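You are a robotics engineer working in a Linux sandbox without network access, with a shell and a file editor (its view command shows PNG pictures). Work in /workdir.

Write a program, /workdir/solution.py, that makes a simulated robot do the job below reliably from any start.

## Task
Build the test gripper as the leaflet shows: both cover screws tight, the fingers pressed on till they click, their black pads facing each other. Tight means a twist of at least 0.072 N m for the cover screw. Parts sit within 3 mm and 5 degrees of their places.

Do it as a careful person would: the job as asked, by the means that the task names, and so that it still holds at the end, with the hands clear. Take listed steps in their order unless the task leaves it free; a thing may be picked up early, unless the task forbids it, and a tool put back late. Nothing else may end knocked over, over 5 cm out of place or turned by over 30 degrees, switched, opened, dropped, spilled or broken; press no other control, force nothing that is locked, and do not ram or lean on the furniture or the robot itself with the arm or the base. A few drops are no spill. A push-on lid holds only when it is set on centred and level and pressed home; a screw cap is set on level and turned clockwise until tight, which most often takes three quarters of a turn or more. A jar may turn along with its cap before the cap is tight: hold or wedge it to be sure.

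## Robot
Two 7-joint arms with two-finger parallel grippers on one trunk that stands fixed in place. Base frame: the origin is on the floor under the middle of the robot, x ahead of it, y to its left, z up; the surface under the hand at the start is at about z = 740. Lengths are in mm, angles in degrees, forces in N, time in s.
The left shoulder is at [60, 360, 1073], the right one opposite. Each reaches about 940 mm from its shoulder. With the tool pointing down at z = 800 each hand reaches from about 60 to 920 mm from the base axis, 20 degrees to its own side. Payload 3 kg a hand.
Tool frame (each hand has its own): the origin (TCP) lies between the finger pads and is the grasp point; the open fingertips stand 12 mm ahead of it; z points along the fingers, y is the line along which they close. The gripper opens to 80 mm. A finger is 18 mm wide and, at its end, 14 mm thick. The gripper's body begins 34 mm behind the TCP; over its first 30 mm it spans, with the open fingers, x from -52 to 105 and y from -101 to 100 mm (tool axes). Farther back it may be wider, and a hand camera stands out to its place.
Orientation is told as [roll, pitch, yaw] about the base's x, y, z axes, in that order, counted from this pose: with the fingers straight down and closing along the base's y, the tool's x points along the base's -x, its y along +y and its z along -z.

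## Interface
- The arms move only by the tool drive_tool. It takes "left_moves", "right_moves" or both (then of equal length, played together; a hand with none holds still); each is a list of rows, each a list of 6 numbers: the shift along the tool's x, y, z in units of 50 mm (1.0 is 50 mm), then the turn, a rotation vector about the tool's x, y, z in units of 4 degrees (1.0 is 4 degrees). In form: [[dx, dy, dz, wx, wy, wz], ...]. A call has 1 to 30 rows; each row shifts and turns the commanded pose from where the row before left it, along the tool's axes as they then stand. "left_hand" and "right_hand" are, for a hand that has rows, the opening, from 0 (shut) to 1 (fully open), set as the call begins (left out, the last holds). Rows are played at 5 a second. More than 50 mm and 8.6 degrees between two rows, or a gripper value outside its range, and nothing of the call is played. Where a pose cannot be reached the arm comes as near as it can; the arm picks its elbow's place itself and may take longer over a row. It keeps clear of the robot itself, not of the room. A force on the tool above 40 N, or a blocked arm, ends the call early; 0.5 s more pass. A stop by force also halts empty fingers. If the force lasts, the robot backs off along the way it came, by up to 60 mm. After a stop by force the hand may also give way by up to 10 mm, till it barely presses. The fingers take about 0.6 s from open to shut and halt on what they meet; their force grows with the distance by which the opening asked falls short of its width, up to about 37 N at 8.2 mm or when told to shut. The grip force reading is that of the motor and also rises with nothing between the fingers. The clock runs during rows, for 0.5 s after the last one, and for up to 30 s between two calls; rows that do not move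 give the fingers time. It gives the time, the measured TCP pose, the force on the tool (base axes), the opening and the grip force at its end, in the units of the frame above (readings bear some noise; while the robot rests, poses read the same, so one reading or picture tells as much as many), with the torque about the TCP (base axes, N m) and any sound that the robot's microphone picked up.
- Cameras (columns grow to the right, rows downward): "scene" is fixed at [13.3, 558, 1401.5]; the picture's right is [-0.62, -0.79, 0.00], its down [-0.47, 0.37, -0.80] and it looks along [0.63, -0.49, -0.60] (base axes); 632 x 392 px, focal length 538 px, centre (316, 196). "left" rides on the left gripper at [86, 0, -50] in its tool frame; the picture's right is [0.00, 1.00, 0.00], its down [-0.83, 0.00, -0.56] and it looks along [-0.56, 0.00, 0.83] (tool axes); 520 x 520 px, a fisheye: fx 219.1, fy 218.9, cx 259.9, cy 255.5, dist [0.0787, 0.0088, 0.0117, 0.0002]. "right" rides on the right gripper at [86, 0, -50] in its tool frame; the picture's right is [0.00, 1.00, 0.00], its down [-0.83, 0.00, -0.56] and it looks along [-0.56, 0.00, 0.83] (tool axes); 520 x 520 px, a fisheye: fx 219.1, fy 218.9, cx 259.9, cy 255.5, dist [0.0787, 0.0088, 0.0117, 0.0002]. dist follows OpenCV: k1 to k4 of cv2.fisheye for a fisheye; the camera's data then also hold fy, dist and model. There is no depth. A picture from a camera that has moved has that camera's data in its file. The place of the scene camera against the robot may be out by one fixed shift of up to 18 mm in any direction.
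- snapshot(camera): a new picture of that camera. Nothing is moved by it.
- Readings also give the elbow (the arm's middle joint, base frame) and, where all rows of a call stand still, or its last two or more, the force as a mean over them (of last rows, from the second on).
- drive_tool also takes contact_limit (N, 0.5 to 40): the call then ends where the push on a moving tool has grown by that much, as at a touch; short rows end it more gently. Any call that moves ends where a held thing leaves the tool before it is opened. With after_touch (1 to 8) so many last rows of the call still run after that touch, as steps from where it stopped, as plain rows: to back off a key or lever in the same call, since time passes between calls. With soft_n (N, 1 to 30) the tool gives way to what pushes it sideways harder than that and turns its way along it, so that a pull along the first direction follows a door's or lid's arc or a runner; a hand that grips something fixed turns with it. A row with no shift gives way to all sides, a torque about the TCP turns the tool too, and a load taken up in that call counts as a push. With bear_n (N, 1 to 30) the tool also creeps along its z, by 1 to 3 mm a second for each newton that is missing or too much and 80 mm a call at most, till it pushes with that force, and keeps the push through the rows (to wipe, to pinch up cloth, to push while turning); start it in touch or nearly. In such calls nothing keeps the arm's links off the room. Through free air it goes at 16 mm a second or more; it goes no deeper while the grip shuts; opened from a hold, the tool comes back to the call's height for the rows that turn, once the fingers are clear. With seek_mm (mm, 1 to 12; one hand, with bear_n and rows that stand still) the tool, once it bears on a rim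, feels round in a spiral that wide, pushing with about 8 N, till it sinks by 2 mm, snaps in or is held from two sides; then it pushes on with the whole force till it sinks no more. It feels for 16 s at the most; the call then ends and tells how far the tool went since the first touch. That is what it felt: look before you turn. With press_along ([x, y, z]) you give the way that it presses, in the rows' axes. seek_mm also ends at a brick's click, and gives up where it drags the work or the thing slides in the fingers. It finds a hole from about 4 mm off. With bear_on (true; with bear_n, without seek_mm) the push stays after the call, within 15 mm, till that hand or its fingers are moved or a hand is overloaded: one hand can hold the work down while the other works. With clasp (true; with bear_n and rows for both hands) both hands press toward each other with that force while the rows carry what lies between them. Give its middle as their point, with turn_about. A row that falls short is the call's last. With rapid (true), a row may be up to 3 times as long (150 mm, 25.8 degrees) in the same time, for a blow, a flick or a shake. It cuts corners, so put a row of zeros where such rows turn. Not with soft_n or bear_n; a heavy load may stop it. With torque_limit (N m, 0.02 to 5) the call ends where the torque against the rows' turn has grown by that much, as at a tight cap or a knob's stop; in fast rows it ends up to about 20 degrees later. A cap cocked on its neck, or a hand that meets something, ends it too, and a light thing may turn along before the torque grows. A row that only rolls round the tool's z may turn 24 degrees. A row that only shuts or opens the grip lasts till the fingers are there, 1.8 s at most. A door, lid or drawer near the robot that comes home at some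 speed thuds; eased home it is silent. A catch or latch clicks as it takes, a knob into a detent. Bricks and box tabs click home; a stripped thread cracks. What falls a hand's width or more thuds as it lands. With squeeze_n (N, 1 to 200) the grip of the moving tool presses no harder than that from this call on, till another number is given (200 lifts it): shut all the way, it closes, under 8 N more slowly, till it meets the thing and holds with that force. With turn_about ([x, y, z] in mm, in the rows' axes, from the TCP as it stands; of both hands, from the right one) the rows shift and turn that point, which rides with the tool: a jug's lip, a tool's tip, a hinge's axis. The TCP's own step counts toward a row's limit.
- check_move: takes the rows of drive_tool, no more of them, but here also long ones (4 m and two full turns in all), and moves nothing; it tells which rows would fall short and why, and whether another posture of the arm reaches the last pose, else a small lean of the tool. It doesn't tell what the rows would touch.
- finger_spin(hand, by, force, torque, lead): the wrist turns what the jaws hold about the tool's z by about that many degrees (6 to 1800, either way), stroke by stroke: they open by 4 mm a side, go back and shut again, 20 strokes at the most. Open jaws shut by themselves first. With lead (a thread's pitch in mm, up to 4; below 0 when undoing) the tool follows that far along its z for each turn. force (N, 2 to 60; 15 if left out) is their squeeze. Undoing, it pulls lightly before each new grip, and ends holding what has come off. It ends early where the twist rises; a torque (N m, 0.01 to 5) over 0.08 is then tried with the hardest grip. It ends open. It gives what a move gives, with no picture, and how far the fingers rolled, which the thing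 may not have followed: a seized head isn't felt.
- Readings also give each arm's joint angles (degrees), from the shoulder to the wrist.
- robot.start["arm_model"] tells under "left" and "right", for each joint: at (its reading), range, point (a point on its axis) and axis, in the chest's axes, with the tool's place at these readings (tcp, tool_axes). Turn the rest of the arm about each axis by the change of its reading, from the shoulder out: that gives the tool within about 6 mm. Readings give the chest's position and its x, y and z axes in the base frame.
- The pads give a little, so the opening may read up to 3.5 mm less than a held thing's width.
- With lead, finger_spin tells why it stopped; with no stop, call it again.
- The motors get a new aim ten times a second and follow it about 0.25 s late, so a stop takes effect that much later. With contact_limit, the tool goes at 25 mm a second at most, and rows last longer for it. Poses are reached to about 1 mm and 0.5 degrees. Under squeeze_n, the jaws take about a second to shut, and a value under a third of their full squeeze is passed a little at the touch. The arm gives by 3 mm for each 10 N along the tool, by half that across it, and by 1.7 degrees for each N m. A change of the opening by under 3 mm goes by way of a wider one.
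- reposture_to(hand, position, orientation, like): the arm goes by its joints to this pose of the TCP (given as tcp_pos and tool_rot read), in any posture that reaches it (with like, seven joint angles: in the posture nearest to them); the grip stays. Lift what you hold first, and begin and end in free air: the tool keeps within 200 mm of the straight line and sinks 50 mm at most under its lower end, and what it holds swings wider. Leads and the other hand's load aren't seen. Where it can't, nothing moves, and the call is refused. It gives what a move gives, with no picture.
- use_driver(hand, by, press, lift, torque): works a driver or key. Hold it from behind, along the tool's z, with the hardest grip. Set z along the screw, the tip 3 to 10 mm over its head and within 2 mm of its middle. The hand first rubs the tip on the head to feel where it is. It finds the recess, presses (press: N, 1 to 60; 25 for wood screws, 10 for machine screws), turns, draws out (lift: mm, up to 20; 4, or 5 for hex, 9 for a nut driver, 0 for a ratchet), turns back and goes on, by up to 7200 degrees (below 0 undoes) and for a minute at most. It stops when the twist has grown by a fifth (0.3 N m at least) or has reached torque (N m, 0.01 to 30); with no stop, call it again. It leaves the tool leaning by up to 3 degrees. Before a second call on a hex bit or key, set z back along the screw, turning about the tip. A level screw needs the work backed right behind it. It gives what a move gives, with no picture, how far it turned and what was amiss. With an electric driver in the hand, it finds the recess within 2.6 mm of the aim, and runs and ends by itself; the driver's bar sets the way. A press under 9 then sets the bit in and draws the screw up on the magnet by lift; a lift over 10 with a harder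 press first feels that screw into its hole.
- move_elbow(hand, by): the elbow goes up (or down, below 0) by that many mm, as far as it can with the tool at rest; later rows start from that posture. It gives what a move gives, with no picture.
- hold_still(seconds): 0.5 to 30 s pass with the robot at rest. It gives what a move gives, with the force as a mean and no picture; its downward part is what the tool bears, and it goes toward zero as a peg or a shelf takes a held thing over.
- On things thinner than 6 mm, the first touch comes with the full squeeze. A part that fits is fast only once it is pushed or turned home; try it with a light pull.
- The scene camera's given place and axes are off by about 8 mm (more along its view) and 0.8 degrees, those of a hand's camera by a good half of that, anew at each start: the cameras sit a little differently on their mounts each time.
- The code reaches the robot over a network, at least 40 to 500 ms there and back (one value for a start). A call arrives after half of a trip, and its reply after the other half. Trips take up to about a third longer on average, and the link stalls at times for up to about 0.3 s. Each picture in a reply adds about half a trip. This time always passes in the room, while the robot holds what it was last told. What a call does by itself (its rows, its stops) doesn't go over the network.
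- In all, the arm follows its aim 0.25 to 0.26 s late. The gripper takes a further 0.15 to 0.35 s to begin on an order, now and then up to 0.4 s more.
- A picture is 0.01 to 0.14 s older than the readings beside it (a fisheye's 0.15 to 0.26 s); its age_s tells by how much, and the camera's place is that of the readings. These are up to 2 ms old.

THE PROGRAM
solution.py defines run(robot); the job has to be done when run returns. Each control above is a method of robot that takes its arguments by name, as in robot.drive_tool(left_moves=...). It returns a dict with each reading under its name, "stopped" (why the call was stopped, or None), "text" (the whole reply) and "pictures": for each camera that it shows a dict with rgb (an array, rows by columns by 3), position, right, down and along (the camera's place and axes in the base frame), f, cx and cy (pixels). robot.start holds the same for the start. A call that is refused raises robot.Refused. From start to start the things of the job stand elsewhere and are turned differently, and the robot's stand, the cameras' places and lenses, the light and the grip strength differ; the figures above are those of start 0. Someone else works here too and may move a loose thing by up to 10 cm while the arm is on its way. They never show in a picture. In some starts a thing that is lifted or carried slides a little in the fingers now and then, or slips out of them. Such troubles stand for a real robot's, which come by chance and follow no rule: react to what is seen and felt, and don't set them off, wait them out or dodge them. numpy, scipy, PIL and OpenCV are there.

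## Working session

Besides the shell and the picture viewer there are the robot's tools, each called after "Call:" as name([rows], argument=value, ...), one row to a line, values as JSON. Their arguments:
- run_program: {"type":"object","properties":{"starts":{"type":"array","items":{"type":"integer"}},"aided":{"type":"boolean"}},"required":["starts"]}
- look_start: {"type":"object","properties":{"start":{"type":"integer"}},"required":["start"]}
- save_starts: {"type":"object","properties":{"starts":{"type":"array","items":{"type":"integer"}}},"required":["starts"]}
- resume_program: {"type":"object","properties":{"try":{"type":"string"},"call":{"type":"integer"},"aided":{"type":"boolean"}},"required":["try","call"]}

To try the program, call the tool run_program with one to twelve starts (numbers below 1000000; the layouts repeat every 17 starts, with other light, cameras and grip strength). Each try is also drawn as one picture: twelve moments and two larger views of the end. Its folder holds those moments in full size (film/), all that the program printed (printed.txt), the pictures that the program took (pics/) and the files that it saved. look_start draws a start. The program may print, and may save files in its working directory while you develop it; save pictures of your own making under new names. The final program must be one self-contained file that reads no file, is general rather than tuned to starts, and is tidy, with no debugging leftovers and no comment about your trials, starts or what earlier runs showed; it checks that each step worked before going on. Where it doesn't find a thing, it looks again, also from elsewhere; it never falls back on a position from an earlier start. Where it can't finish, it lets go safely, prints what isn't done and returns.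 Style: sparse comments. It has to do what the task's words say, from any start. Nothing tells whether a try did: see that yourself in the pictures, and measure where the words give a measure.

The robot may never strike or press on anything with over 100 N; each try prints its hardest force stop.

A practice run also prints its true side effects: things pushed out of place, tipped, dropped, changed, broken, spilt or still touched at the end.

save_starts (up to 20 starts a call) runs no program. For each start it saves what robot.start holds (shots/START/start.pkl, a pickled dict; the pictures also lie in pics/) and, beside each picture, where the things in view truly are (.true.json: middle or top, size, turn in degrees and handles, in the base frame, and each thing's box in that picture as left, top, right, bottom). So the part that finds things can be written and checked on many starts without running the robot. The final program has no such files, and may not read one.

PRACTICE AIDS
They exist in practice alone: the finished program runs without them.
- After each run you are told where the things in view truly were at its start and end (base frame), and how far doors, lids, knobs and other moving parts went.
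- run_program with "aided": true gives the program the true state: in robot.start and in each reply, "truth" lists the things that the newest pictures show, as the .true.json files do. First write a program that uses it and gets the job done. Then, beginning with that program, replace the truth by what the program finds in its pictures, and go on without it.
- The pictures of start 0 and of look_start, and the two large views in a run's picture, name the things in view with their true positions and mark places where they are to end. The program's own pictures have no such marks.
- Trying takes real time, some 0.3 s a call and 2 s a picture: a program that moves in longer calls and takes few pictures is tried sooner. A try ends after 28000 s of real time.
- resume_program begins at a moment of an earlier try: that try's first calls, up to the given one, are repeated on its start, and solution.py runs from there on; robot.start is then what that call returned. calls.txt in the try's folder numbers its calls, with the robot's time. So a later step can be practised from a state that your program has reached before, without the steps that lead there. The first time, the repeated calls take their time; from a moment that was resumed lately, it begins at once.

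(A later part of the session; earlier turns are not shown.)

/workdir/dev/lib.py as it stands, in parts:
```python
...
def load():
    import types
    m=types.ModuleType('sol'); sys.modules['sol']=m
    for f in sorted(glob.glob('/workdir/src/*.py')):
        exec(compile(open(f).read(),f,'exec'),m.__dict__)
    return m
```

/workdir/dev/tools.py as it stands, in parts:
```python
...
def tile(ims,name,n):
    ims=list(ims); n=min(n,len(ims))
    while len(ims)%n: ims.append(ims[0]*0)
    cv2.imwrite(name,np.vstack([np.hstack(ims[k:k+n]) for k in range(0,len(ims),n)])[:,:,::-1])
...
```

```bash
cd /workdir && cat src/c_vision.py src/d_arm.py
```

```text
# ---------------------------------------------------------------- pictures

class Camera:
    """A camera's nominal mount, and how far it really sits from that."""

    def __init__(self, name, mount):
        self.name, self.mount = name, mount
        self.error = np.zeros(6)


class View:
    def __init__(self, picture, camera, tools, gaps):
        self.camera, self.tools, self.gaps = camera, tools, gaps
        self.rgb = picture['rgb']
        self.told = tools.get(camera.name, np.eye(4)) @ camera.mount
        self.focal = np.array([picture['f'], picture.get('fy', picture['f'])])
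        self.centre = np.array([picture['cx'], picture['cy']])
        self.fisheye = picture['dist'] if picture.get('model') == 'fisheye' else None
        self.slopes = None

    @property
    def pose(self):
        return nudged(self.told, self.camera.error)

    def bend(self, t):
        k, s = self.fisheye, t * t
        return t * (1 + s * (k[0] + s * (k[1] + s * (k[2] + s * k[3]))))

    def pixels(self, C):
        """Pixels of points given in the camera's own axes."""
        if self.fisheye is None:
            return C[..., :2] / np.maximum(C[..., 2:], 1e-3) * self.focal + self.centre
        r = np.linalg.norm(C[..., :2], axis=-1, keepdims=True) + 1e-9
        return self.bend(np.minimum(np.arctan2(r, C[..., 2:]), 1.6)) * C[..., :2] / r * self.focal + self.centre

    def project(self, P):
        return self.pixels(carry(inverse(self.pose), P))

    def rays(self, uv):
        """Directions through pixels, in the camera's own axes."""
        xy = (np.asarray(uv, float) - self.centre) / self.focal
        r = np.linalg.norm(xy, axis=-1, keepdims=True) + 1e-12
        if self.fisheye is None:
            t = np.arctan(r)
        else:
            table = np.linspace(0, 1.6, 1601)
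            t = np.interp(r, self.bend(table), table)
        return np.concatenate([np.sin(t) * xy / r, np.cos(t)], -1)

    def inside(self, uv, margin=3):
        h, w = self.rgb.shape[:2]
        ok = (uv > margin).all(-1) & (uv < np.array([w, h]) - 1 - margin).all(-1)
        if self.fisheye is not None:
            ok &= np.linalg.norm(uv - self.centre, axis=-1) < 255 - margin
        return ok

    def gradients(self):
        if self.slopes is None:
            image = cv2.GaussianBlur(self.rgb.astype(np.float32), (0, 0), 0.6)
            light = cv2.GaussianBlur(image.mean(2), (0, 0), 4)[..., None]
            self.slopes = [cv2.Scharr(image, -1, i, 1 - i) / 32 * np.sqrt(140 / (light + 20)) for i in (1, 0)]
        return self.slopes

    def sharpness(self, uv, normals):
        """Strength of an edge across the normals, less that along them."""
        gx, gy = (sample(g, uv) for g in self.gradients())
        nx, ny = normals[..., :1], normals[..., 1:]
        return np.linalg.norm(gx * nx + gy * ny, axis=-1), np.linalg.norm(gy * nx - gx * ny, axis=-1)


def sample(image, uv):
    flat = np.asarray(uv, np.float32).reshape(-1, 2)
    n = len(flat)
    padded = np.zeros((n // 1024 + 1, 1024, 2), np.float32)
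    padded.reshape(-1, 2)[:n] = flat
    values = cv2.remap(image, padded, None, cv2.INTER_LINEAR)
    return values.reshape((-1,) + image.shape[2:])[:n].reshape(uv.shape[:-1] + image.shape[2:])


class Thing:
    def __init__(self, kind, shape, T, hand=None):
        self.kind, self.shape, self.T, self.hand = kind, shape, T, hand

    @property
    def fringe(self):
        return 0.8 if self.kind in ('jaw', 'palm') else -0.05

    def place(self, view):
        """Its pose in the base frame when the picture was taken; T is in the tool frame while a hand holds it."""
        return view.tools[self.hand] @ self.T if self.hand else self.T


def outline(view, thing, others=()):
    """The thing's edge points that the view shows: their indices, pixels and normals in the picture."""
    camera = view.pose
    T = inverse(camera) @ thing.place(view)
    shown = thing.shape.seen_from(inverse(T)[:3, 3])
    P = thing.shape.points[shown]
    uv = view.pixels(carry(T, P))
    keep = view.inside(uv)
    for other in others:
        if other is not thing and keep.any():
            back = inverse(other.place(view))
            keep &= ~other.shape.hides(carry(back @ thing.place(view), P), carry(back, camera[:3, 3]), other.fringe)
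    shown, uv = shown[keep], uv[keep]
    way = unit(view.pixels(carry(T, P[keep] + 0.1 * thing.shape.tangents[shown])) - uv)
    return shown, uv, way[:, ::-1] * (1, -1)


def find_edges(view, uv, normals, span):
    """Offsets along the normals to the likeliest edges within span pixels, and how clear these are."""
    step = 0.5 if span < 8 else 1.0
    offsets = np.arange(-span - step, span + 1.5 * step, step)
    across, along = view.sharpness(uv[:, None] + offsets[:, None] * normals[:, None], normals[:, None])
    mid = across[:, 1:-1]
    peak = (mid > across[:, :-2]) & (mid >= across[:, 2:]) & (mid > 1.5 * along[:, 1:-1])
    merit = peak * mid / (mid + 12) * np.exp(-(offsets[1:-1] / span) ** 2)
    k = merit.argmax(1)
    a, b, c = (across[np.arange(len(uv)), k + i] for i in range(3))
    found = merit.max(1) > 0
    shift = np.where(found, 0.5 * (a - c) / np.minimum(a - 2 * b + c, -1e-6), 0)
    return offsets[k + 1] + step * shift, found * b ** 2 / (b ** 2 + 25)


def constraints(view, thing, others, span):
    """Edge points of the model, and the planes through the camera in which the picture puts them."""
    shown, uv, normals = outline(view, thing, others)
    if len(shown) < 4:
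        return None
    offsets, clarity = find_edges(view, uv, normals, span)
    at = uv + offsets[:, None] * normals
    planes = unit(np.cross(view.rays(at), view.rays(at + normals[:, ::-1] * (1, -1))))
    return thing.shape.points[shown], planes, clarity


def refine(views, things, spans, slack, others=(), cameras=()):
    """Fits the things' poses to the views, and the mounts of the given cameras with them.

    slack is how far a pose may plausibly move: three lengths and three angles, in its parent's axes.
    """
    pairs = list(itertools.product(views, range(len(things))))
    slack = np.broadcast_to(slack, (len(things), 6))
    for camera in cameras:
        if camera.name in HANDS:
            pairs += [(v, len(things)) for v in views if v.camera is camera and v.gaps[camera.name] > 79]
            things = things + [Thing('jaws', OPEN_JAWS, np.eye(4), camera.name)]
            slack = np.vstack([slack, np.full(6, 1e-3)])
    firsts = [t.T for t in things]
    stiffness = 1 / (slack * np.r_[1, 1, 1, [np.pi / 180] * 3]) ** 2
    n = 6 * (len(things) + len(cameras))
    for span in spans:
        seen = [(v, k, constraints(v, things[k], () if things[k].kind == 'jaws' else others, span)) for v, k in pairs]
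        for _ in range(2):
            H, g = np.zeros((n, n)), np.zeros(n)
            for view, k, found in seen:
                if found is None:
                    continue
                thing, (P, planes, clarity) = things[k], found
                T = inverse(view.pose) @ thing.place(view)
                C = carry(T, P)
                scale = view.focal[0] / np.linalg.norm(C, axis=1, keepdims=True)
                residual = (C * planes * scale).sum(1)
                R = thing.T[:3, :3]
                across = planes @ T[:3, :3] @ R.T
                J = np.c_[across, np.cross((P - thing.shape.middle) @ R.T, across)]
                index = 6 * k + np.arange(6)
                if view.camera in cameras:
                    J = np.c_[J, -planes, -np.cross(C, planes)]
                    index = np.r_[index, 6 * (len(things) + cameras.index(view.camera)) + np.arange(6)]
                J = J * scale
                weight = clarity / (1 + (residual / max(0.6, span / 3)) ** 2) ** 2 / max(1, span / 3) ** 2
                H[np.ix_(index, index)] += J.T @ (J * weight[:, None])
                g[index] += J.T @ (residual * weight)
            drift = [np.r_[carry(t.T, t.shape.middle) - carry(f, t.shape.middle), rotvec(t.T[:3, :3] @ f[:3, :3].T)]
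                     for t, f in zip(things, firsts)] + [c.error for c in cameras]
            prior = np.concatenate(list(stiffness) + [1 / np.r_[[4.0] * 3, [0.008] * 3] ** 2] * len(cameras))
            steps = -np.linalg.solve(H + np.diag(prior), g + prior * np.concatenate(drift)).reshape(-1, 6)
            for thing, d in zip(things, steps):
                R = Rotation.from_rotvec(d[3:]).as_matrix() @ thing.T[:3, :3]
                thing.T = pose(carry(thing.T, thing.shape.middle) + d[:3] - R @ thing.shape.middle, R)
            for camera, d in zip(cameras, steps[len(things):]):
                camera.error = camera.error + d


def match(views, thing, others=()):
    """The share of the thing's visible edges that the views bear out."""
    hits = []
    for view in views:
        shown, uv, normals = outline(view, thing, others)
        if len(shown) >= 4:
            offsets, clarity = find_edges(view, uv, normals, 2)
            hits.append(clarity * np.exp(-(offsets / 1.3) ** 2))
    return float(np.concatenate(hits).mean()) if hits else 0.0


# ---------------------------------------------------------------- the arms

def tool_axes(yaw, lean=Z):
    """Tool axes for a heading, leaning so that the wrist lies along lean from the fingers."""
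    return swing(Z, lean) @ turn(Z, yaw) @ DOWN


def yaw_and_lean(R):
    lean = -R[:, 2]
    return heading(-(swing(lean, Z) @ R)[:, 0]), lean


def rotations(axis, angles):
    K = np.cross(np.eye(3), axis)
    return np.eye(3) + np.sin(angles)[:, None, None] * K + (1 - np.cos(angles))[:, None, None] * (K @ K)


class Kinematics:
    def __init__(self, model, chest):
        self.at, self.limits = np.radians(model['at']), np.radians(model['range'])
        self.points, self.axes = carry(chest, model['point']), unit(np.array(model['axis']) @ chest[:3, :3].T)
        self.tool = chest @ pose(model['tcp'], np.array(model['tool_axes']).T)
        self.shoulder = self.points[0]
        self.side = np.sign(self.axes[6, 2])

    def forward(self, q):
        R, p = np.tile(np.eye(3), (len(q), 1, 1)), np.zeros((len(q), 3))
        points, axes = [], []
        for i in range(7):
            points.append(R @ self.points[i] + p)
            axes.append(R @ self.axes[i])
            R = R @ rotations(self.axes[i], q[:, i] - self.at[i])
            p = points[-1] - R @ self.points[i]
        return R @ self.tool[:3, 3] + p, R @ self.tool[:3, :3], np.stack(points, 1), np.stack(axes, 1)

    def wrist(self, T):
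        """The tool's yaw, counted the way round that the last joint can get there."""
        bearing = heading(T[:3, 3] - self.shoulder)
        middle = bearing + self.side * np.degrees(self.limits[6].mean())
        return middle + (yaw_and_lean(T[:3, :3])[0] - middle + 180) % 360 - 180

    def solve(self, poses):
        """Elbow-up joint angles for the poses, and the degrees that they leave to the nearest limit."""
        poses = np.asarray(poses)
        bearing = np.radians([heading(T[:3, 3] - self.shoulder) for T in poses])
        q = np.tile(np.radians([0, 30, 0, 100, 0, 50, 0.0]), (len(poses), 1))
        q[:, 0] = -self.side * bearing
        q[:, 6] = self.side * (np.radians([self.wrist(T) for T in poses]) - bearing)
        for k in range(24):
            p, R, points, axes = self.forward(q)
            error = np.c_[(poses[:, :3, 3] - p) / 300, rotvec(poses[:, :3, :3] @ R.transpose(0, 2, 1))]
            J = np.concatenate([np.cross(axes, p[:, None] - points) / 300, axes], 2)
            solver = J @ np.linalg.inv(J.transpose(0, 2, 1) @ J + 2e-3 * np.eye(6))
            pull = -0.4 * q * np.eye(7)[2] * (k < 16)
            step = pull + (solver @ (error - (pull[:, None] @ J)[:, 0])[..., None])[..., 0]
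            step /= np.maximum(1, np.abs(step).max(1, keepdims=True) / 0.35)
            q = np.clip(q + step, *self.limits.T)
        spare = np.degrees(np.minimum(q - self.limits[:, 0], self.limits[:, 1] - q))
        spare[:, 3] = np.minimum(spare[:, 3], np.degrees(q[:, 3]) - 27)
        return q, np.where(np.linalg.norm(error, axis=1) < 0.01, spare.min(1), -99), points


def line(A, B, step, degrees):
    distance, arc = apart(A, B)
    n = max(1, int(np.ceil(max(distance / step, arc / degrees))))
    way = rotvec(A[:3, :3].T @ B[:3, :3])
    return [pose(A[:3, 3] + (B[:3, 3] - A[:3, 3]) * s, A[:3, :3] @ Rotation.from_rotvec(way * s).as_matrix())
            for s in np.arange(1, n + 1) / n]


def rows_through(poses):
    steps = [inverse(A) @ B for A, B in zip(poses, poses[1:])]
    return [np.r_[D[:3, 3] / 50, np.degrees(rotvec(D[:3, :3])) / 4].tolist() for D in steps]


class Arm:
    def __init__(self, rig, name):
        self.rig, self.name = rig, name
        start = rig.state
        self.model = Kinematics(start['arm_model'][name], pose(start['chest position'], np.array(start['chest axes']).T))
        self.aim = self.pose
        self.held = None

    def read(self, key):
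        return np.array(self.rig.state[f'{self.name}_{key}'], float)

    @property
    def pose(self):
        return pose(self.read('tcp_pos'), Rotation.from_euler('xyz', self.read('tool_rot'), degrees=True).as_matrix() @ DOWN)

    @property
    def gap(self):
        return float(self.read('finger_gap'))

    @property
    def force(self):
        return self.read('wrist_force')

    def play(self, path, gap=None, **options):
        """Drives through the poses; tells whether it got to the last one."""
        if gap is not None:
            options[f'{self.name}_hand'] = float(np.clip(gap / 80, 0, 1))
        for first in range(0, len(path), 30):
            part = path[first:first + 30]
            reply = self.rig.call('drive_tool', **{f'{self.name}_moves': rows_through([self.aim] + part)}, **options)
            cut = bool(reply['stopped']) or 'out of reach' in reply['text']
            self.aim = self.pose if cut or 'bear_n' in options or 'soft_n' in options else part[-1]
            if cut:
                return False
        return True

    def move(self, T, step=30.0, degrees=8.0, rest=0, **options):
        return self.play(line(self.aim, T, step, degrees) + [T] * rest, **options)

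    def shift(self, d, **options):
        return self.move(shifted(self.aim, d), **options)

    def wait(self, rows=1, **options):
        return self.play([self.aim] * rows, **options)

    def settle(self, T, within=0.3, tries=5):
        """Brings the measured pose onto T, as the joints stick a little."""
        for attempt in range(tries):
            now = self.pose
            off = np.linalg.norm((now[:3, 3] - T[:3, 3]) * (1, 1, 0.5))
            if off < within * (1 + attempt / 4) and apart(now, T)[1] < 0.3:
                break
            self.aim = now if attempt or apart(now, self.aim)[0] < 0.8 else pose((now + self.aim)[:3, 3] / 2, self.aim[:3, :3])
            self.move(T, step=3.0, degrees=1.0)

    def sweep(self, A, B, step=45.0):
        """Poses from A to B that turn the wrist the way round that it can go."""
        yaws = [self.model.wrist(T) for T in (A, B)]
        leans = [-T[:3, 2] for T in (A, B)]
        arc = np.hypot(yaws[1] - yaws[0], angle(*leans))
        n = max(1, int(np.ceil(max(apart(A, B)[0] / step, arc / 7.5))))
        return [pose(A[:3, 3] * (1 - s) + B[:3, 3] * s,
                     tool_axes(yaws[0] * (1 - s) + yaws[1] * s, unit(leans[0] * (1 - s) + leans[1] * s)))
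                for s in np.arange(1, n + 1) / n]


class Rig:
    """The robot with its last readings and its cameras."""

    def __init__(self, robot):
        self.robot, self.state = robot, robot.start
        self.arms = {name: Arm(self, name) for name in HANDS}
        self.cameras = {}
        for name, picture in robot.start['pictures'].items():
            axes = Rotation.from_matrix(np.stack([picture[k] for k in ('right', 'down', 'along')], 1)).as_matrix()
            carrier = self.arms[name].pose if name in HANDS else np.eye(4)
            self.cameras[name] = Camera(name, inverse(carrier) @ pose(picture['position'], axes))

    def call(self, control, **arguments):
        self.state = getattr(self.robot, control)(**arguments)
        return self.state

    def view(self, name, picture):
        return View(picture, self.cameras[name], {n: a.pose for n, a in self.arms.items()},
                    {n: a.gap for n, a in self.arms.items()})

    def look(self, name):
        self.call('hold_still', seconds=0.5)
        return self.view(name, self.robot.snapshot(camera=name)['pictures'][name])

    def watching(self, name, target, distance, yaw, elevation):
        """The tool pose from which its camera looks at the target, so many degrees below level."""
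        mount = self.cameras[name].mount
        R = turn(Z, yaw) @ turn(Y, elevation - 90 + angle(mount[:3, 2], Z)) @ DOWN
        return pose(target - R @ (distance * mount[:3, 2] + mount[:3, 3]), R)
```

```bash
cd /workdir && cat dev/lib.py dev/tools.py dev/ex.py dev/v4.py; cat solution.py; ls runs dev
```

```text
import sys,os,glob,pickle,json,time
sys.path.insert(0,'/workdir/dev')
import numpy as np
np.set_printoptions(suppress=True,precision=2,linewidth=200)
def load():
    import types
    m=types.ModuleType('sol'); sys.modules['sol']=m
    for f in sorted(glob.glob('/workdir/src/*.py')):
        exec(compile(open(f).read(),f,'exec'),m.__dict__)
    return m
from lib import *
sol=load(); globals().update({k:v for k,v in sol.__dict__.items() if not k.startswith("__")})
def overlay(pairs,name,n=4,size=380,others=(),dots=True,pad=8):
    ims=[]
    for v,t in pairs:
        sh,uv,nn=outline(v,t,others); c=v.project(carry(t.place(v),t.shape.middle)); h=(np.abs(uv-c).max() if len(uv) else 60)+pad; s=size/2/h
        m=cv2.warpAffine(v.rgb,np.array([[s,0,size/2-s*c[0]],[0,s,size/2-s*c[1]]]),(size,size),flags=cv2.INTER_CUBIC)
        m=(255*(m/255.)**0.7).astype(np.uint8)
        if dots:
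            for p in (uv-c)*s+size/2: cv2.circle(m,(int(p[0]*16),int(p[1]*16)),12,(0,255,255),-1,cv2.LINE_AA,4)
        ims.append(m[::-1,::-1])
    tile(ims,name,n)
def tile(ims,name,n):
    ims=list(ims); n=min(n,len(ims))
    while len(ims)%n: ims.append(ims[0]*0)
    cv2.imwrite(name,np.vstack([np.hstack(ims[k:k+n]) for k in range(0,len(ims),n)])[:,:,::-1])
def ortho(v,T,w,h,res,grid=10):
    u=(np.arange(int(w/res))-(w/res-1)/2)*res; y=(np.arange(int(h/res))-(h/res-1)/2)*res
    P=T[:3,3]+u[None,:,None]*T[:3,0]-y[:,None,None]*T[:3,1]
    uv=v.project(P).astype(np.float32); m=cv2.remap(v.rgb,uv,None,cv2.INTER_CUBIC); m=(255*(m/255.)**0.7).astype(np.uint8)
    H,W=m.shape[:2]
    if grid:
        for k in range(-40,41):
            for j in range(-40,41): cv2.circle(m,(int(W/2+k*grid/res),int(H/2+j*grid/res)),1,(255,0,0) if k*j else (0,0,255),-1)
    return m
def ps(T): return '%s yaw %.1f tilt %.1f'%(T[:3,3].round(2),heading(T[:3,0]),min(angle(T[:3,2],Z),angle(T[:3,2],-Z)))
def pack(v): return dict(pic=dict(rgb=v.rgb,f=v.focal[0],fy=v.focal[1],cx=v.centre[0],cy=v.centre[1],dist=v.fisheye,model='fisheye' if v.fisheye is not None else None),cam=(v.camera.name,v.camera.mount,v.camera.error.copy()),tools=v.tools,gaps=v.gaps)
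def unpack(ds,cams=None):
    cams={} if cams is None else cams; out=[]
    for d in ds:
        n,m,e=d['cam']; c=cams.setdefault(n,Camera(n,m)); c.error=e; out.append(View(d['pic'],c,d['tools'],d['gaps']))
    return out
def odd(state): return [l for l in state['text'].split('\n') if not any(l.startswith(p) for p in ('left_','right_','chest','clock','truth','left joints','right joints'))]
def from_truth(t):
    c=np.array(t['centre']);R=turn(Z,t['yaw'])
    k,S,o={'gripper body':('body',BODY,[0,0,20.3]),'pinion':('pinion',PINION,[0,0,-5.5]),'red cover':('cover',COVER,[0,0,-3]),'jaw rack':('rack',RACK,[-19.5,0,-17]),'gripper finger':('finger',FINGER,[-1.25,0,-33]),'cover screw':('screw',SCREW,[0,0,-9])}.get(t['name'],(None,)*3)
    return k and Thing(k,S,pose(c+R@o,R))
class Counted:
    def __init__(s,robot,n=0): s.r=robot; s.n=n; s.start=robot.start; s.Refused=robot.Refused
    def __getattr__(s,k):
        f=getattr(s.r,k)
        def g(**a):
            s.n+=1; return f(**a)
        return g
class _P(pickle.Pickler):
    def persistent_id(s,o):
        if isinstance(o,Counted): return 'robot'
        if isinstance(o,Shape):
            for k,v in sol.__dict__.items():
                if v is o: return k
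    def reducer_override(s,o):
        if isinstance(o,View): o.slopes=None
        return NotImplemented
def keep(name,obj,n=None):
    with open(name+'.pkl','wb') as f: _P(f).dump(obj)
    if n is not None: print('CHECKPOINT',name,'call',n)
def restore(path,robot=None):
    class U(pickle.Unpickler):
        def persistent_load(s,k): return robot if k=='robot' else getattr(sol,k)
    return U(open(path,'rb')).load()
def edge_report(pairs,span=2.5,least=20,others=lambda v:()):
    S=pairs[0][1].shape; acc={}
    for v,tt in pairs:
        sh=outline(v,tt,others(v))[0]; o=constraints(v,tt,others(v),span)
        if o is None: continue
        P,m,w=o; T=inverse(v.pose)@tt.place(v); C=carry(T,P); r=(C*m).sum(1); mo=m@T[:3,:3]
        for i,k in enumerate(sh):
            tg=S.tangents[k]; tg=tg*np.sign(tg[np.abs(tg).argmax()]); foot=S.points[k]-tg*(S.points[k]@tg)
            acc.setdefault((tuple(tg.round(2)+0.),tuple(foot.round(1)+0.)),[]).append(np.r_[mo[i],r[i],w[i]])
    for key in sorted(acc):
        a=np.array(acc[key])
        if len(a)<least: continue
        w=a[:,4].copy();d=np.zeros(3)
        for _ in range(8):
            ww=w/(1+((a[:,:3]@d+a[:,3])/.3)**2); d=-np.linalg.solve(a[:,:3].T@(a[:,:3]*ww[:,None])+np.eye(3)*.5,a[:,:3].T@(a[:,3]*ww))
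        print('  dir',np.array(key[0]),'at',np.array(key[1]),'d',d,'n',len(a),'w %.2f'%(ww.mean()))
from tools import *
def go(a,T,**k):
    ok=a.play(a.sweep(a.aim,T)+[T],**k)
    if not ok: print('fail',odd(a.rig.state))
def over(a,T,z=900,**k):
    p=a.aim
    if p[2,3]<z-1: a.move(pose([*p[:2,3],z],p[:3,:3]))
    go(a,pose([*T[:2,3],max(z,T[2,3])],T[:3,:3]),**k)
    if T[2,3]<z: a.move(T,rest=1)
def jaws(name,gap):
    return [Thing('jaw',JAW,pose([0,s*gap/2,0],turn(Z,0 if s>0 else 180)),name) for s in (1,-1)]+[Thing('palm',BROW,pose(),name)]
def say(a,tag): print(tag,a.pose[:3,3].round(1),'F',a.force,'T',a.read('torque'),'gap',a.gap,a.read('finger_force'),odd(a.rig.state))
def truth(rig,kind): return [(t['centre'],t['yaw'],t['tilt']) for t in rig.state.get('truth',[]) if kind in t['name']]
def measure(a,t,yaws,el=56,d=135,flat=True,V=None):
    rig=a.rig; vs=[]
    for y in yaws:
        T=rig.watching(a.name,carry(t.T,t.shape.middle),d,y,el)
        (go if vs else over)(a,T); vs.append(rig.look(a.name))
    refine(vs,[t],[6,4,3,2,2],[5,5,.3,.2,.2,5] if flat else [5]*6,others=jaws(a.name,a.gap)[:2])
    print('measured',t.kind,ps(t.T),'match %.2f'%match(vs,t)); 
    if V is not None: V+=[(v,Thing(t.kind,t.shape,t.T)) for v in vs]
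    return vs
def grab(a,t,G,gap,squeeze=200,z=880):
    over(a,shifted(G,[0,0,15]),z,gap=gap); a.move(G,step=5); a.settle(G)
    a.wait(1,gap=0,squeeze_n=squeeze); a.wait(2); say(a,'grabbed')
    h=Thing(t.kind,t.shape,inverse(a.pose)@t.T,a.name); a.shift([0,0,20],step=5); a.shift([0,0,30],rest=2); say(a,'lifted')
    return h
def inhand(a,h,V,slack=(3,.7,1,1,3,1)):
    v=a.rig.look(a.name); b=h.T.copy(); J=jaws(a.name,a.gap)[:2]
    refine([v],[h],[4,3,2,2],slack,others=J)
    print('inhand moved',carry(h.T,h.shape.middle)-carry(b,h.shape.middle),np.degrees(rotvec(h.T[:3,:3]@b[:3,:3].T)),'match %.2f'%match([v],h,J))
    V.append((v,Thing(h.kind,h.shape,h.T,h.hand)))
from tools import *
def views4(tag=None,cams=None):
    st=pickle.load(open('/workdir/shots/0/start.pkl','rb'))
    class Rb: start=st
    rig=Rig(Rb); out=[]
    for tg,c,r,last in pickle.load(open('/workdir/runs/004_start0/log.pkl','rb')):
        rig.state=last; out.append((tg,rig.view(c,r['pictures'][c])))
    return rig,out
import sys; sys.path.insert(0,'/workdir/dev')
from ex import *
def run(robot):
    robot=Counted(robot,561)
    rig,T,cover,racks,h=restore('/workdir/runs/019_start3/finger.pkl',robot); a=L=rig.arms['left']; O=[]; r=racks[1]
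    a.shift([0,0,-17],step=2,rest=1); say(a,'on')
    for k in range(14):
        ok=a.shift([0,0,-1.2],rest=2); say(a,'press'); print('   ',ps(inverse(cover.T)@a.pose@h.T))
        if a.force[2]>30 or not ok: break
    a.shift([0,0,a.force[2]*.3],rest=2); say(a,'eased'); inhand(a,h,O,(1,.5,4,1,3,1)); print('   ',ps(inverse(cover.T)@a.pose@h.T),truth(rig,'finger'))
    for k in range(4): a.shift([0,0,.7],rest=2); say(a,'pull')
    a.wait(1,gap=40); a.shift([0,0,60]); a.wait(1,gap=80); print(truth(rig,'finger'),truth(rig,'rack'))
    fs=[Thing('f',FINGER,r.T@pose([0,0,19])) for r in racks]; vs=[]
    for yaw,el in ((-90,45),(-30,40),(0,40)):
        go(a,rig.watching('left',carry(cover.T,[0,0,25]),210,yaw,el)); vs.append(rig.look('left'))
    refine(vs,[cover],[4,3,2,2],[3,3,.05,.05,.05,3],others=fs)
    refine(vs,fs,[4,3,2,2],[3]*6,others=fs+[cover]); print([ps(inverse(cover.T)@f.T) for f in fs],truth(rig,'finger')); O+=[(v,f) for f in fs for v in vs]
    # press on the top of the other finger with shut jaws
    P=pose(carry(fs[0].T,[5.5,0,66+12+4]),tool_axes(-5)); over(a,P,930,gap=0); a.settle(P); a.shift([0,0,-8],step=1,contact_limit=3); say(a,'top')
    for k in range(10):
        ok=a.shift([0,0,-1.2],rest=2); say(a,'press')
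        if a.force[2]>30 or not ok: break
    a.shift([0,0,50]); a.wait(1,gap=80); go(a,rig.watching('left',carry(cover.T,[0,0,25]),210,0,40)); v=rig.look('left'); O+=[(v,f) for f in fs]; print(truth(rig,'finger'))
    overlay(O,'o.png',5,360,pad=10)
dev:
__pycache__
base.py
driver_views.pkl
e1.py
e2.py
ex.py
lib.py
tools.py
v4.py

runs:
002_start0
003_start0
004_start0
005_start0
006_start3
007_start3
008_start3
009_start3
010_start3
011_start3
012_start3
013_start3
014_start3
015_start3
016_start3
017_start3
018_start3
019_start3
020_start3
```

View /workdir/start0/pics/000_scene.png

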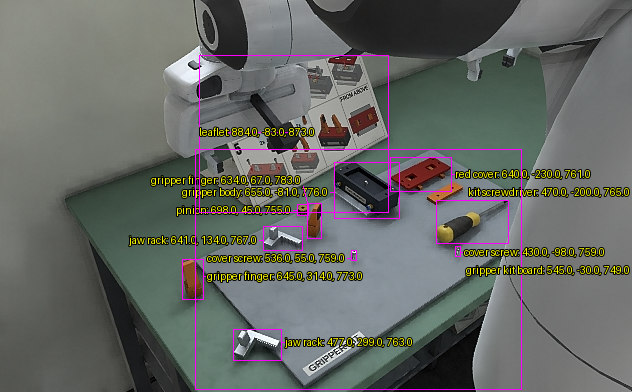

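```bash
cd /workdir && cat > /tmp/t.py <<'E'
import sys; sys.path.insert(0,'/workdir/dev')
from tools import *
ims=[pickle.load(open(f'/workdir/shots/{i}/start.pkl','rb'))['pictures']['scene']['rgb'] for i in range(17)]
tile(ims[:9],'/tmp/a.png',3); tile(ims[9:],'/tmp/b.png',3)
ims=[pickle.load(open(f'/workdir/shots/{i}/start.pkl','rb'))['pictures'][c]['rgb'][::-1,::-1] for i in (0,2,4,13) for c in ('left','right')]
tile(ims,'/tmp/c.png',4)
E
python /tmp/t.py; ls shots/0 shots/0/pics; cat shots/0/pics/*scene*.true.json | head -c 2500
```

```text
shots/0:
pics
start.pkl

shots/0/pics:
000_left.json
000_left.png
000_left.true.json
000_right.json
000_right.png
000_right.true.json
000_scene.json
000_scene.png
000_scene.true.json
{"time_s": 0.0, "things": [{"name": "gripper body", "centre": [655.0, -81.0, 776.0], "size": [132.0, 84.0, 52.0], "yaw": -180.0, "tilt": 0, "foot_top_z": [750.0, 801.0], "box": [334, 162, 399, 218]}, {"name": "pinion", "centre": [698.0, 45.0, 755.0], "size": [20.0, 20.0, 11.0], "yaw": -175.0, "tilt": 0, "foot_top_z": [750.0, 761.0], "box": [297, 204, 308, 215]}, {"name": "red cover", "centre": [640.0, -230.0, 761.0], "size": [132.0, 54.0, 6.0], "yaw": -90.0, "tilt": 0, "foot_top_z": [758.0, 764.0], "box": [390, 157, 451, 191]}, {"name": "jaw rack", "centre": [477.0, 299.0, 763.0], "size": [57.0, 42.0, 34.0], "yaw": -156.0, "tilt": 13, "foot_top_z": [740.0, 786.0], "box": [233, 329, 281, 360]}, {"name": "jaw rack", "centre": [641.0, 134.0, 767.0], "size": [57.0, 42.0, 34.0], "yaw": -160.0, "tilt": 0, "foot_top_z": [750.0, 784.0], "box": [263, 226, 302, 250]}, {"name": "gripper finger", "centre": [634.0, 67.0, 783.0], "size": [22.0, 23.0, 66.0], "yaw": -148.0, "tilt": 0, "foot_top_z": [750.0, 816.0], "box": [307, 203, 321, 238]}, {"name": "cover screw",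 "centre": [430.0, -98.0, 759.0], "size": [9.0, 9.0, 18.0], "yaw": 1.0, "tilt": 0, "foot_top_z": [750.0, 768.0], "box": [455, 246, 460, 256]}, {"name": "gripper finger", "centre": [645.0, 314.0, 773.0], "size": [22.0, 23.0, 66.0], "yaw": -7.0, "tilt": 0, "foot_top_z": [740.0, 806.0], "box": [182, 259, 203, 299]}, {"name": "cover screw", "centre": [536.0, 55.0, 759.0], "size": [9.0, 9.0, 18.0], "yaw": -106.0, "tilt": 0, "foot_top_z": [750.0, 768.0], "box": [351, 250, 356, 260]}, {"name": "kit screwdriver", "centre": [470.0, -200.0, 765.0], "size": [204.0, 34.0, 31.0], "yaw": -90.0, "tilt": 0, "foot_top_z": [750.0, 781.0], "handles": [[470.0, -144.0, 765.0]], "box": [436, 200, 508, 243]}, {"name": "gripper kit board", "centre": [545.0, -30.0, 749.0], "size": [620.0, 320.0, 18.0], "yaw": -90.0, "tilt": 0, "foot_top_z": [740.0, 758.0], "box": [195, 149, 521, 389]}, {"name": "leaflet", "centre": [884.0, -83.0, 873.0], "size": [420.0, 193.0, 265.0], "yaw": -83.0, "tilt": 0, "foot_top_z": [740.0, 1005.0], "box": [199, 55, 388, 212]}]}
```

View /tmp/a.png

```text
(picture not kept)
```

View /tmp/c.png

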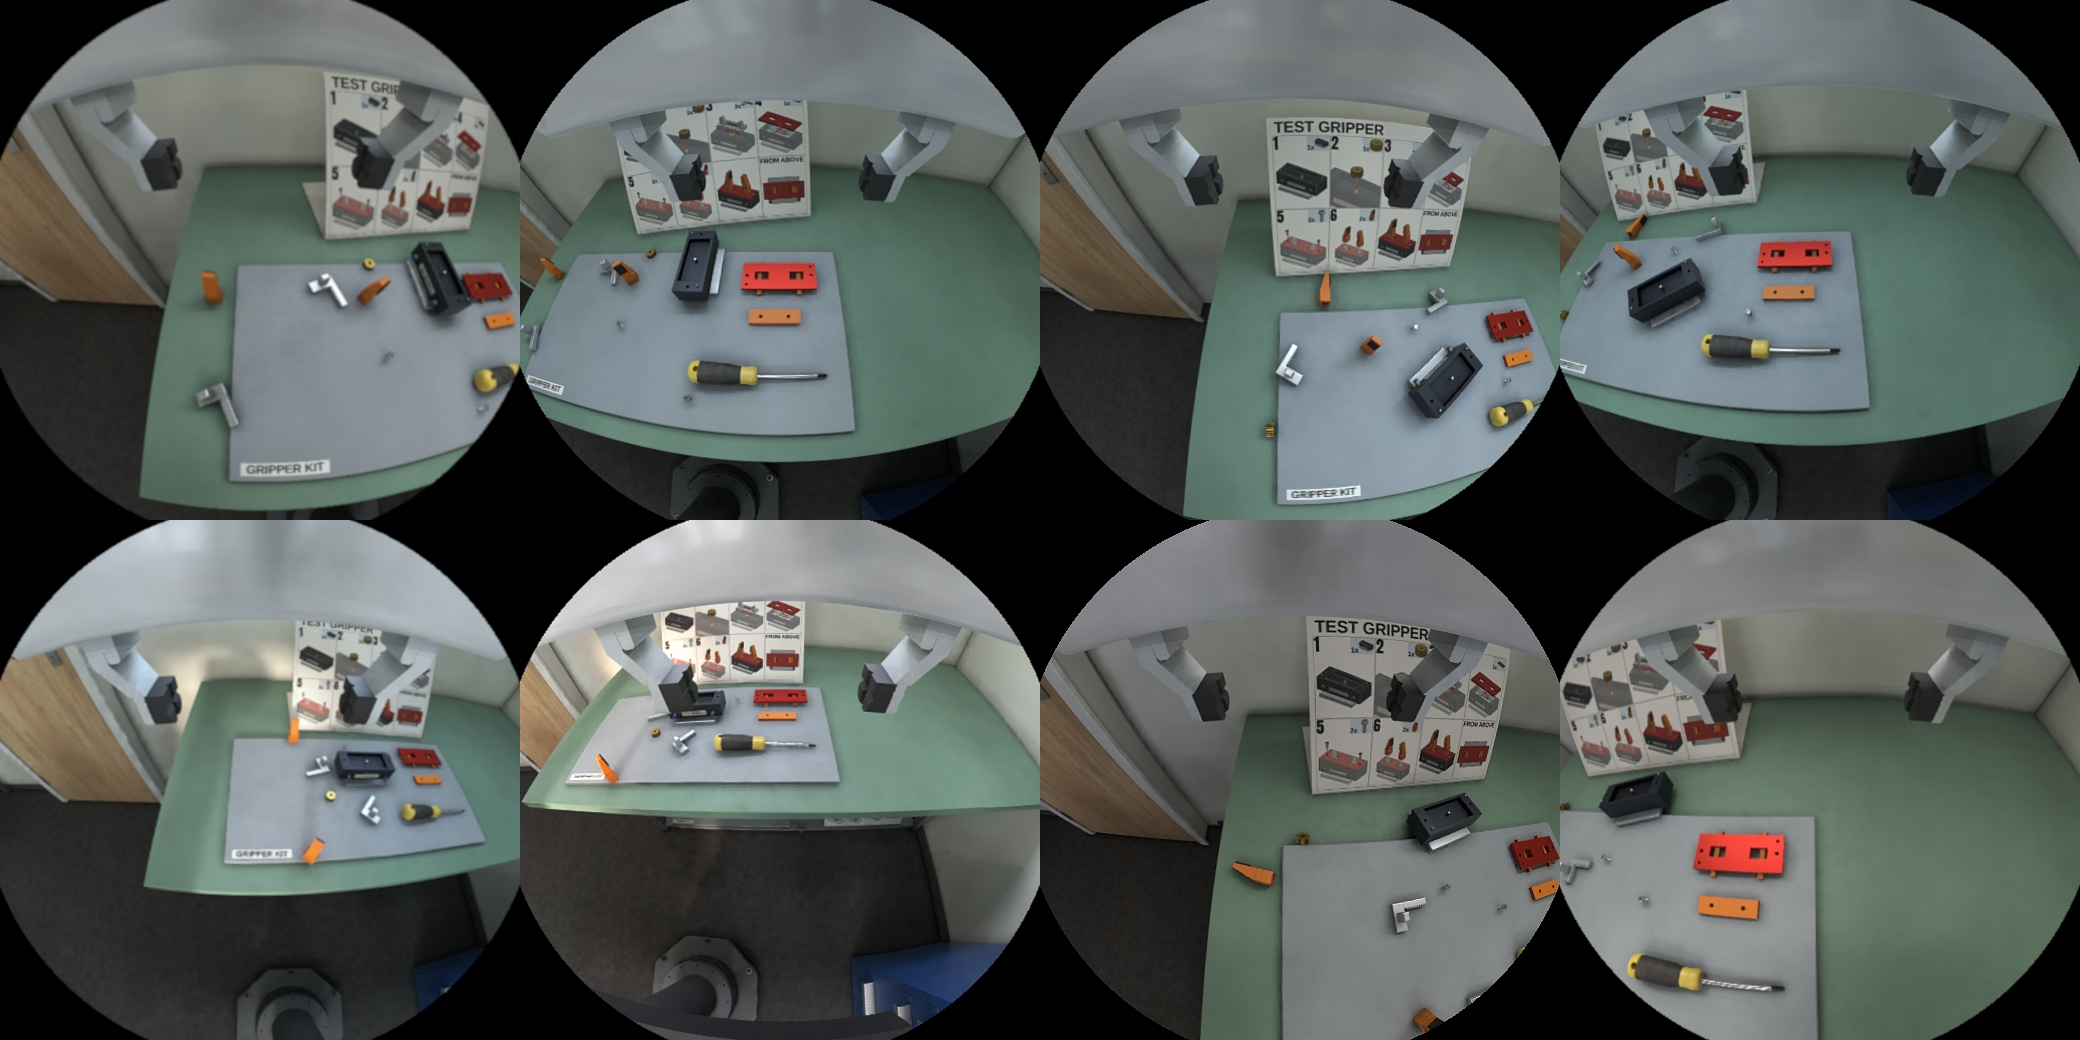

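```bash
cd /workdir; for r in 014 015 016 017 018; do echo "== $r"; ls runs/${r}_start3; cut -c1-420 runs/${r}_start3/printed.txt | tail -22; done
```

```text
== 014
calls.txt
film
film.png
o.png
offered.pkl
pics
printed.txt
solution.py
taken.pkl
 [-0.   -0.    0.   -1.55]
 [ 0.    0.    0.    0.  ]] 0.21653967834685037
CHECKPOINT offered call 542
in [520.5 -20.1 981.2] F [ 0.   0.5 -0.5] T [0. 0. 0.] gap 50.1 0.1 ['stops so far: 2, the hardest at 46 N']
right [519.5 -38.5 958.1] F [-0.2 -0.8 -1. ] T [ 0.02 -0.01  0.03] gap 0.0 16.0 ['stops so far: 2, the hardest at 46 N']
shut [519.9 -18.7 983.4] F [ 0.8 -0.6 -0.7] T [0.01 0.   0.  ] gap 0.0 15.9 ['stops so far: 2, the hardest at 46 N']
right [519.5 -38.5 958.1] F [ 1.  -0.3 -0.4] T [0.01 0.02 0.  ] gap 0.0 16.8 ['stops so far: 2, the hardest at 46 N']
[[ -0.01   1.    -0.     0.59]
 [  1.     0.01   0.    -0.03]
 [  0.    -0.    -1.   174.09]
 [  0.     0.     0.     1.  ]]
inhand moved [0.13 0.02 0.2 ] [-0.27 -0.07 -0.  ] match 0.05
[[ -0.01   1.    -0.     0.58]
 [  1.     0.01  -0.     0.47]
 [ -0.    -0.    -1.   174.29]
 [  0.     0.     0.     1.  ]]
inhand moved [-0.27 -0.2  -0.43] [-0.95 -0.37  0.  ] match 0.26
[[ -0.01   1.     0.01  -0.34]
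 [  1.     0.01  -0.02   1.96]
 [ -0.02   0.01  -1.   173.84]
 [  0.     0.     0.     1.  ]]
CHECKPOINT taken call 557
== 015
calls.txt
film
film.png
pics
printed.txt
solution.py
[[   1.      0.     -0.01  458.97]
 [   0.01    0.03    1.   -367.01]
 [   0.     -1.      0.03  758.82]
 [   0.      0.      0.      1.  ]] 0.010612378106355673 [([564.0, 51.0, 802.0], -10.0, 0), ([553.0, -63.0, 797.0], -37.0, 0), ([504.0, 238.0, 758.0], -82.0, 3)]
grabbed [ 457.6 -227.4  763.7] F [0.5 0.3 0.4] T [-0.01 -0.01 -0.03] gap 0.1 16.9 ['stops so far: 2, the hardest at 46 N']
lifted [ 458.1 -227.8  815.2] F [ 0.3  0.3 -0.3] T [ 0.01  0.02 -0.01] gap 0.1 17.0 ['stops so far: 2, the hardest at 46 N']
inhand moved [0.3  0.08 0.13] [-0.02 -0.62  0.29] match 0.07
up [ 457.2 -227.6  913.8] F [ 0.4 -0.5 -0.5] T [ 0.   -0.04 -0.01] gap 0.1 16.5 ['stops so far: 2, the hardest at 46 N']
inhand moved [-0.56  0.07  0.23] [-0.05 -0.28 -0.17] match 0.28
== 016
calls.txt
driven0.pkl
film
film.png
o.png
over.pkl
pics
printed.txt
solution.py
left [ 520.3   60.4 1029.7] F [ 0.3 -0.3  0. ] T [-0.01  0.02  0.01] gap 33.3 22.5 ['stops so far: 2, the hardest at 46 N']
right [ 481.1 -252.5 1000.4] F [-0.4  0.3 -0.2] T [0.01 0.   0.  ] gap 79.8 0.0 ['stops so far: 2, the hardest at 46 N']
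[[  1.     0.    -0.01   4.98]
 [ -0.    -1.    -0.01   0.5 ]
 [ -0.01   0.01  -1.   172.12]
 [  0.     0.     0.     1.  ]] 0.5420074497212896 [{'name': 'kit screwdriver', 'centre': [521.0, 61.0, 960.0], 'size': [204.0, 34.0, 31.0], 'yaw': -65.0, 'tilt': 89, 'foot_top_z': [857.0, 1062.0], 'handles': [[520.0, 63.0, 1016.0]]}]
fail ['right hand out of reach, approached as far as the arm can: row 6 (row 6: the arm would meet the other arm; short by 4.0 mm and 1.0 degrees)', 'stops so far: 2, the hardest at 46 N']
own [  6.02   1.82 171.11]
both [[  1.     0.    -0.04   9.54]
 [ -0.    -1.    -0.01   1.83]
 [ -0.04   0.01  -1.   170.  ]
 [  0.     0.     0.     1.  ]]
[557.95  -5.87 796.11] yaw -94.9 tilt 0.6
over [ 527.    59.8 1025.6] F [-0.6  1.8 -0.6] T [-0.16 -0.03 -0.08] gap 33.3 22.9 ['left hand out of reach, approached as far as the arm can: row 1 (row 1: the arm would meet the other arm; short by 3.0 mm and 0.0 degrees)', 'stops so far: 2, the hardest at 46 N']
CHECKPOINT over call 577
driven [528.   65.1 997.7] F [-0.8  0.7 -0.8] T [ 0.   -0.01  0.03] gap 33.3 23.0 ['the left forearm leant on something, up to 23 N', 'stops so far: 2, the hardest at 46 N', 'turned: 0.0', 'stopped: the wrist has no room to roll']
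10.600000000000023 [ -0.1  -1.1 -89.8]
[([564.0, 51.0, 802.0], -10.0, 0), ([553.0, -63.0, 797.0], -37.0, 0), ([529.0, 67.0, 923.0], -64.0, 89)] [([558.0, -6.0, 776.0], -95.0, 0)]
both [ 11.03   1.51 170.27]
CHECKPOINT driven0 call 582
== 017
calls.txt
driven0.pkl
film
film.png
o.png
over.pkl
pics
printed.txt
solution.py
left [ 520.3   60.4 1029.7] F [ 0.3 -0.3  0. ] T [-0.01  0.02  0.01] gap 33.3 22.5 ['stops so far: 2, the hardest at 46 N']
right [ 481.1 -252.5 1000.4] F [-0.4  0.3 -0.2] T [0.01 0.   0.  ] gap 79.8 0.0 ['stops so far: 2, the hardest at 46 N']
both [[  1.     0.    -0.06  10.44]
 [ -0.    -1.    -0.01   1.49]
 [ -0.06   0.01  -1.   171.  ]
 [  0.     0.     0.     1.  ]]
over [561.6  40.2 987.4] F [ 1.   0.  -1.4] T [-0.03  0.02 -0.03] gap 33.3 22.9 ['stops so far: 2, the hardest at 46 N']
CHECKPOINT over call 571
driven [561.4  52.6 983.4] F [ 0.1 -0.5  0.1] T [0.   0.03 0.03] gap 33.2 22.9 ['stops so far: 2, the hardest at 46 N', 'turned: 649.0']
56.39999999999998 [ -0.4  -4.5 167.5]
[([564.0, 51.0, 800.0], 82.0, 0), ([553.0, -63.0, 797.0], -37.0, 0), ([560.0, 53.0, 914.0], 173.0, 87)] [([558.0, -6.0, 776.0], -95.0, 0)]
both [ 15.97   1.78 170.03]
CHECKPOINT driven0 call 576
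== 018
calls.txt
film
film.png
pics
printed.txt
solution.py
tip [  9.42   1.39 171.18] [([564.0, 51.0, 802.0], -10.0, 0), ([553.0, -65.0, 942.0], -77.0, 86)] [([558.0, -6.0, 776.0], -95.0, 0)]
driven 0.1 [553.6 -53.5 975.4] F [-0.2 -0.4 -0.3] T [ 0.08 -0.02 -0.01] gap 32.3 23.2 ['stops so far: 2, the hardest at 46 N', 'turned: 5.0', 'stopped: the twist has grown']
20.199999999999932 [   2.    -5.3 -144.9] 572
tip [ 10.24   1.31 170.95] [([564.0, 51.0, 802.0], -10.0, 0), ([553.0, -64.0, 943.0], -88.0, 86)] [([558.0, -6.0, 776.0], -95.0, 0)]
driven 0.15 [554.4 -54.9 975.4] F [0.5 0.3 0. ] T [-0.03  0.02  0.03] gap 32.3 22.5 ['stops so far: 2, the hardest at 46 N', 'turned: 0.0', 'stopped: the twist has grown']
15.599999999999909 [   1.7   -5.3 -155.8] 582
tip [ 11.38   1.43 170.63] [([564.0, 51.0, 802.0], -10.0, 0), ([552.0, -63.0, 941.0], -94.0, 86)] [([558.0, -6.0, 776.0], -95.0, 0)]
driven 0.15 [553.6 -55.5 975.3] F [-0.5  0.1 -0.8] T [-0.02  0.02 -0.03] gap 31.6 23.0 ['stops so far: 2, the hardest at 46 N', 'turned: 0.0', 'stopped: the twist has grown']
14.399999999999977 [   2.    -5.1 -159. ] 594
tip [ 11.84   0.56 170.93] [([564.0, 51.0, 802.0], -10.0, 0), ([552.0, -65.0, 942.0], -96.0, 86)] [([558.0, -6.0, 776.0], -95.0, 0)]
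driven 0.2 [555.4 -55.7 975.6] F [-1.2  0.4  1.1] T [0.02 0.05 0.05] gap 31.6 23.0 ['stops so far: 2, the hardest at 46 N', 'turned: 0.0', 'stopped: the twist has grown']
14.699999999999932 [   2.1   -5.1 -168.2] 605
tip [ 11.74   0.16 170.79] [([564.0, 51.0, 802.0], -10.0, 0), ([552.0, -65.0, 942.0], -97.0, 86)] [([558.0, -6.0, 776.0], -95.0, 0)]
driven 0.3 [554.3 -56.3 975.5] F [-0.3  1.2  0.3] T [ 0.    0.03 -0.04] gap 31.6 23.1 ['stops so far: 2, the hardest at 46 N', 'turned: 4.0', 'stopped: the twist has grown']
13.899999999999977 [   2.2   -4.3 -177.9] 619
tip [ 11.41  -0.46 170.7 ] [([564.0, 51.0, 802.0], -10.0, 0), ([552.0, -65.0, 942.0], -95.0, 86)] [([558.0, -6.0, 776.0], -95.0, 0)]
driven 0.5 [555.  -54.7 975.3] F [-1.3  0.4  0.6] T [-0.04  0.06  0.04] gap 31.6 23.0 ['stops so far: 2, the hardest at 46 N', 'turned: 4.0', 'stopped: the twist has grown']
10.899999999999977 [  0.   -6.7 -98.7] 633
tip [ 12.22  -0.48 170.68] [([564.0, 51.0, 802.0], -10.0, 0), ([553.0, -66.0, 942.0], -96.0, 87)] [([558.0, -6.0, 776.0], -95.0, 0)]
driven 1 [548.2 -54.9 975. ] F [-1.3 -0.5  0.8] T [-0.02  0.1  -0.01] gap 32.1 22.9 ['stops so far: 2, the hardest at 46 N', 'turned: 42.0', 'stopped: the bit has left its recess']
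15.299999999999955 [   1.4   -5.4 -147.9] 647
tip [ 11.32  -1.91 170.51] [([592.0, 45.0, 802.0], -29.0, 0), ([553.0, -66.0, 942.0], -99.0, 86)] [([569.0, -7.0, 776.0], -115.0, 0)]
```

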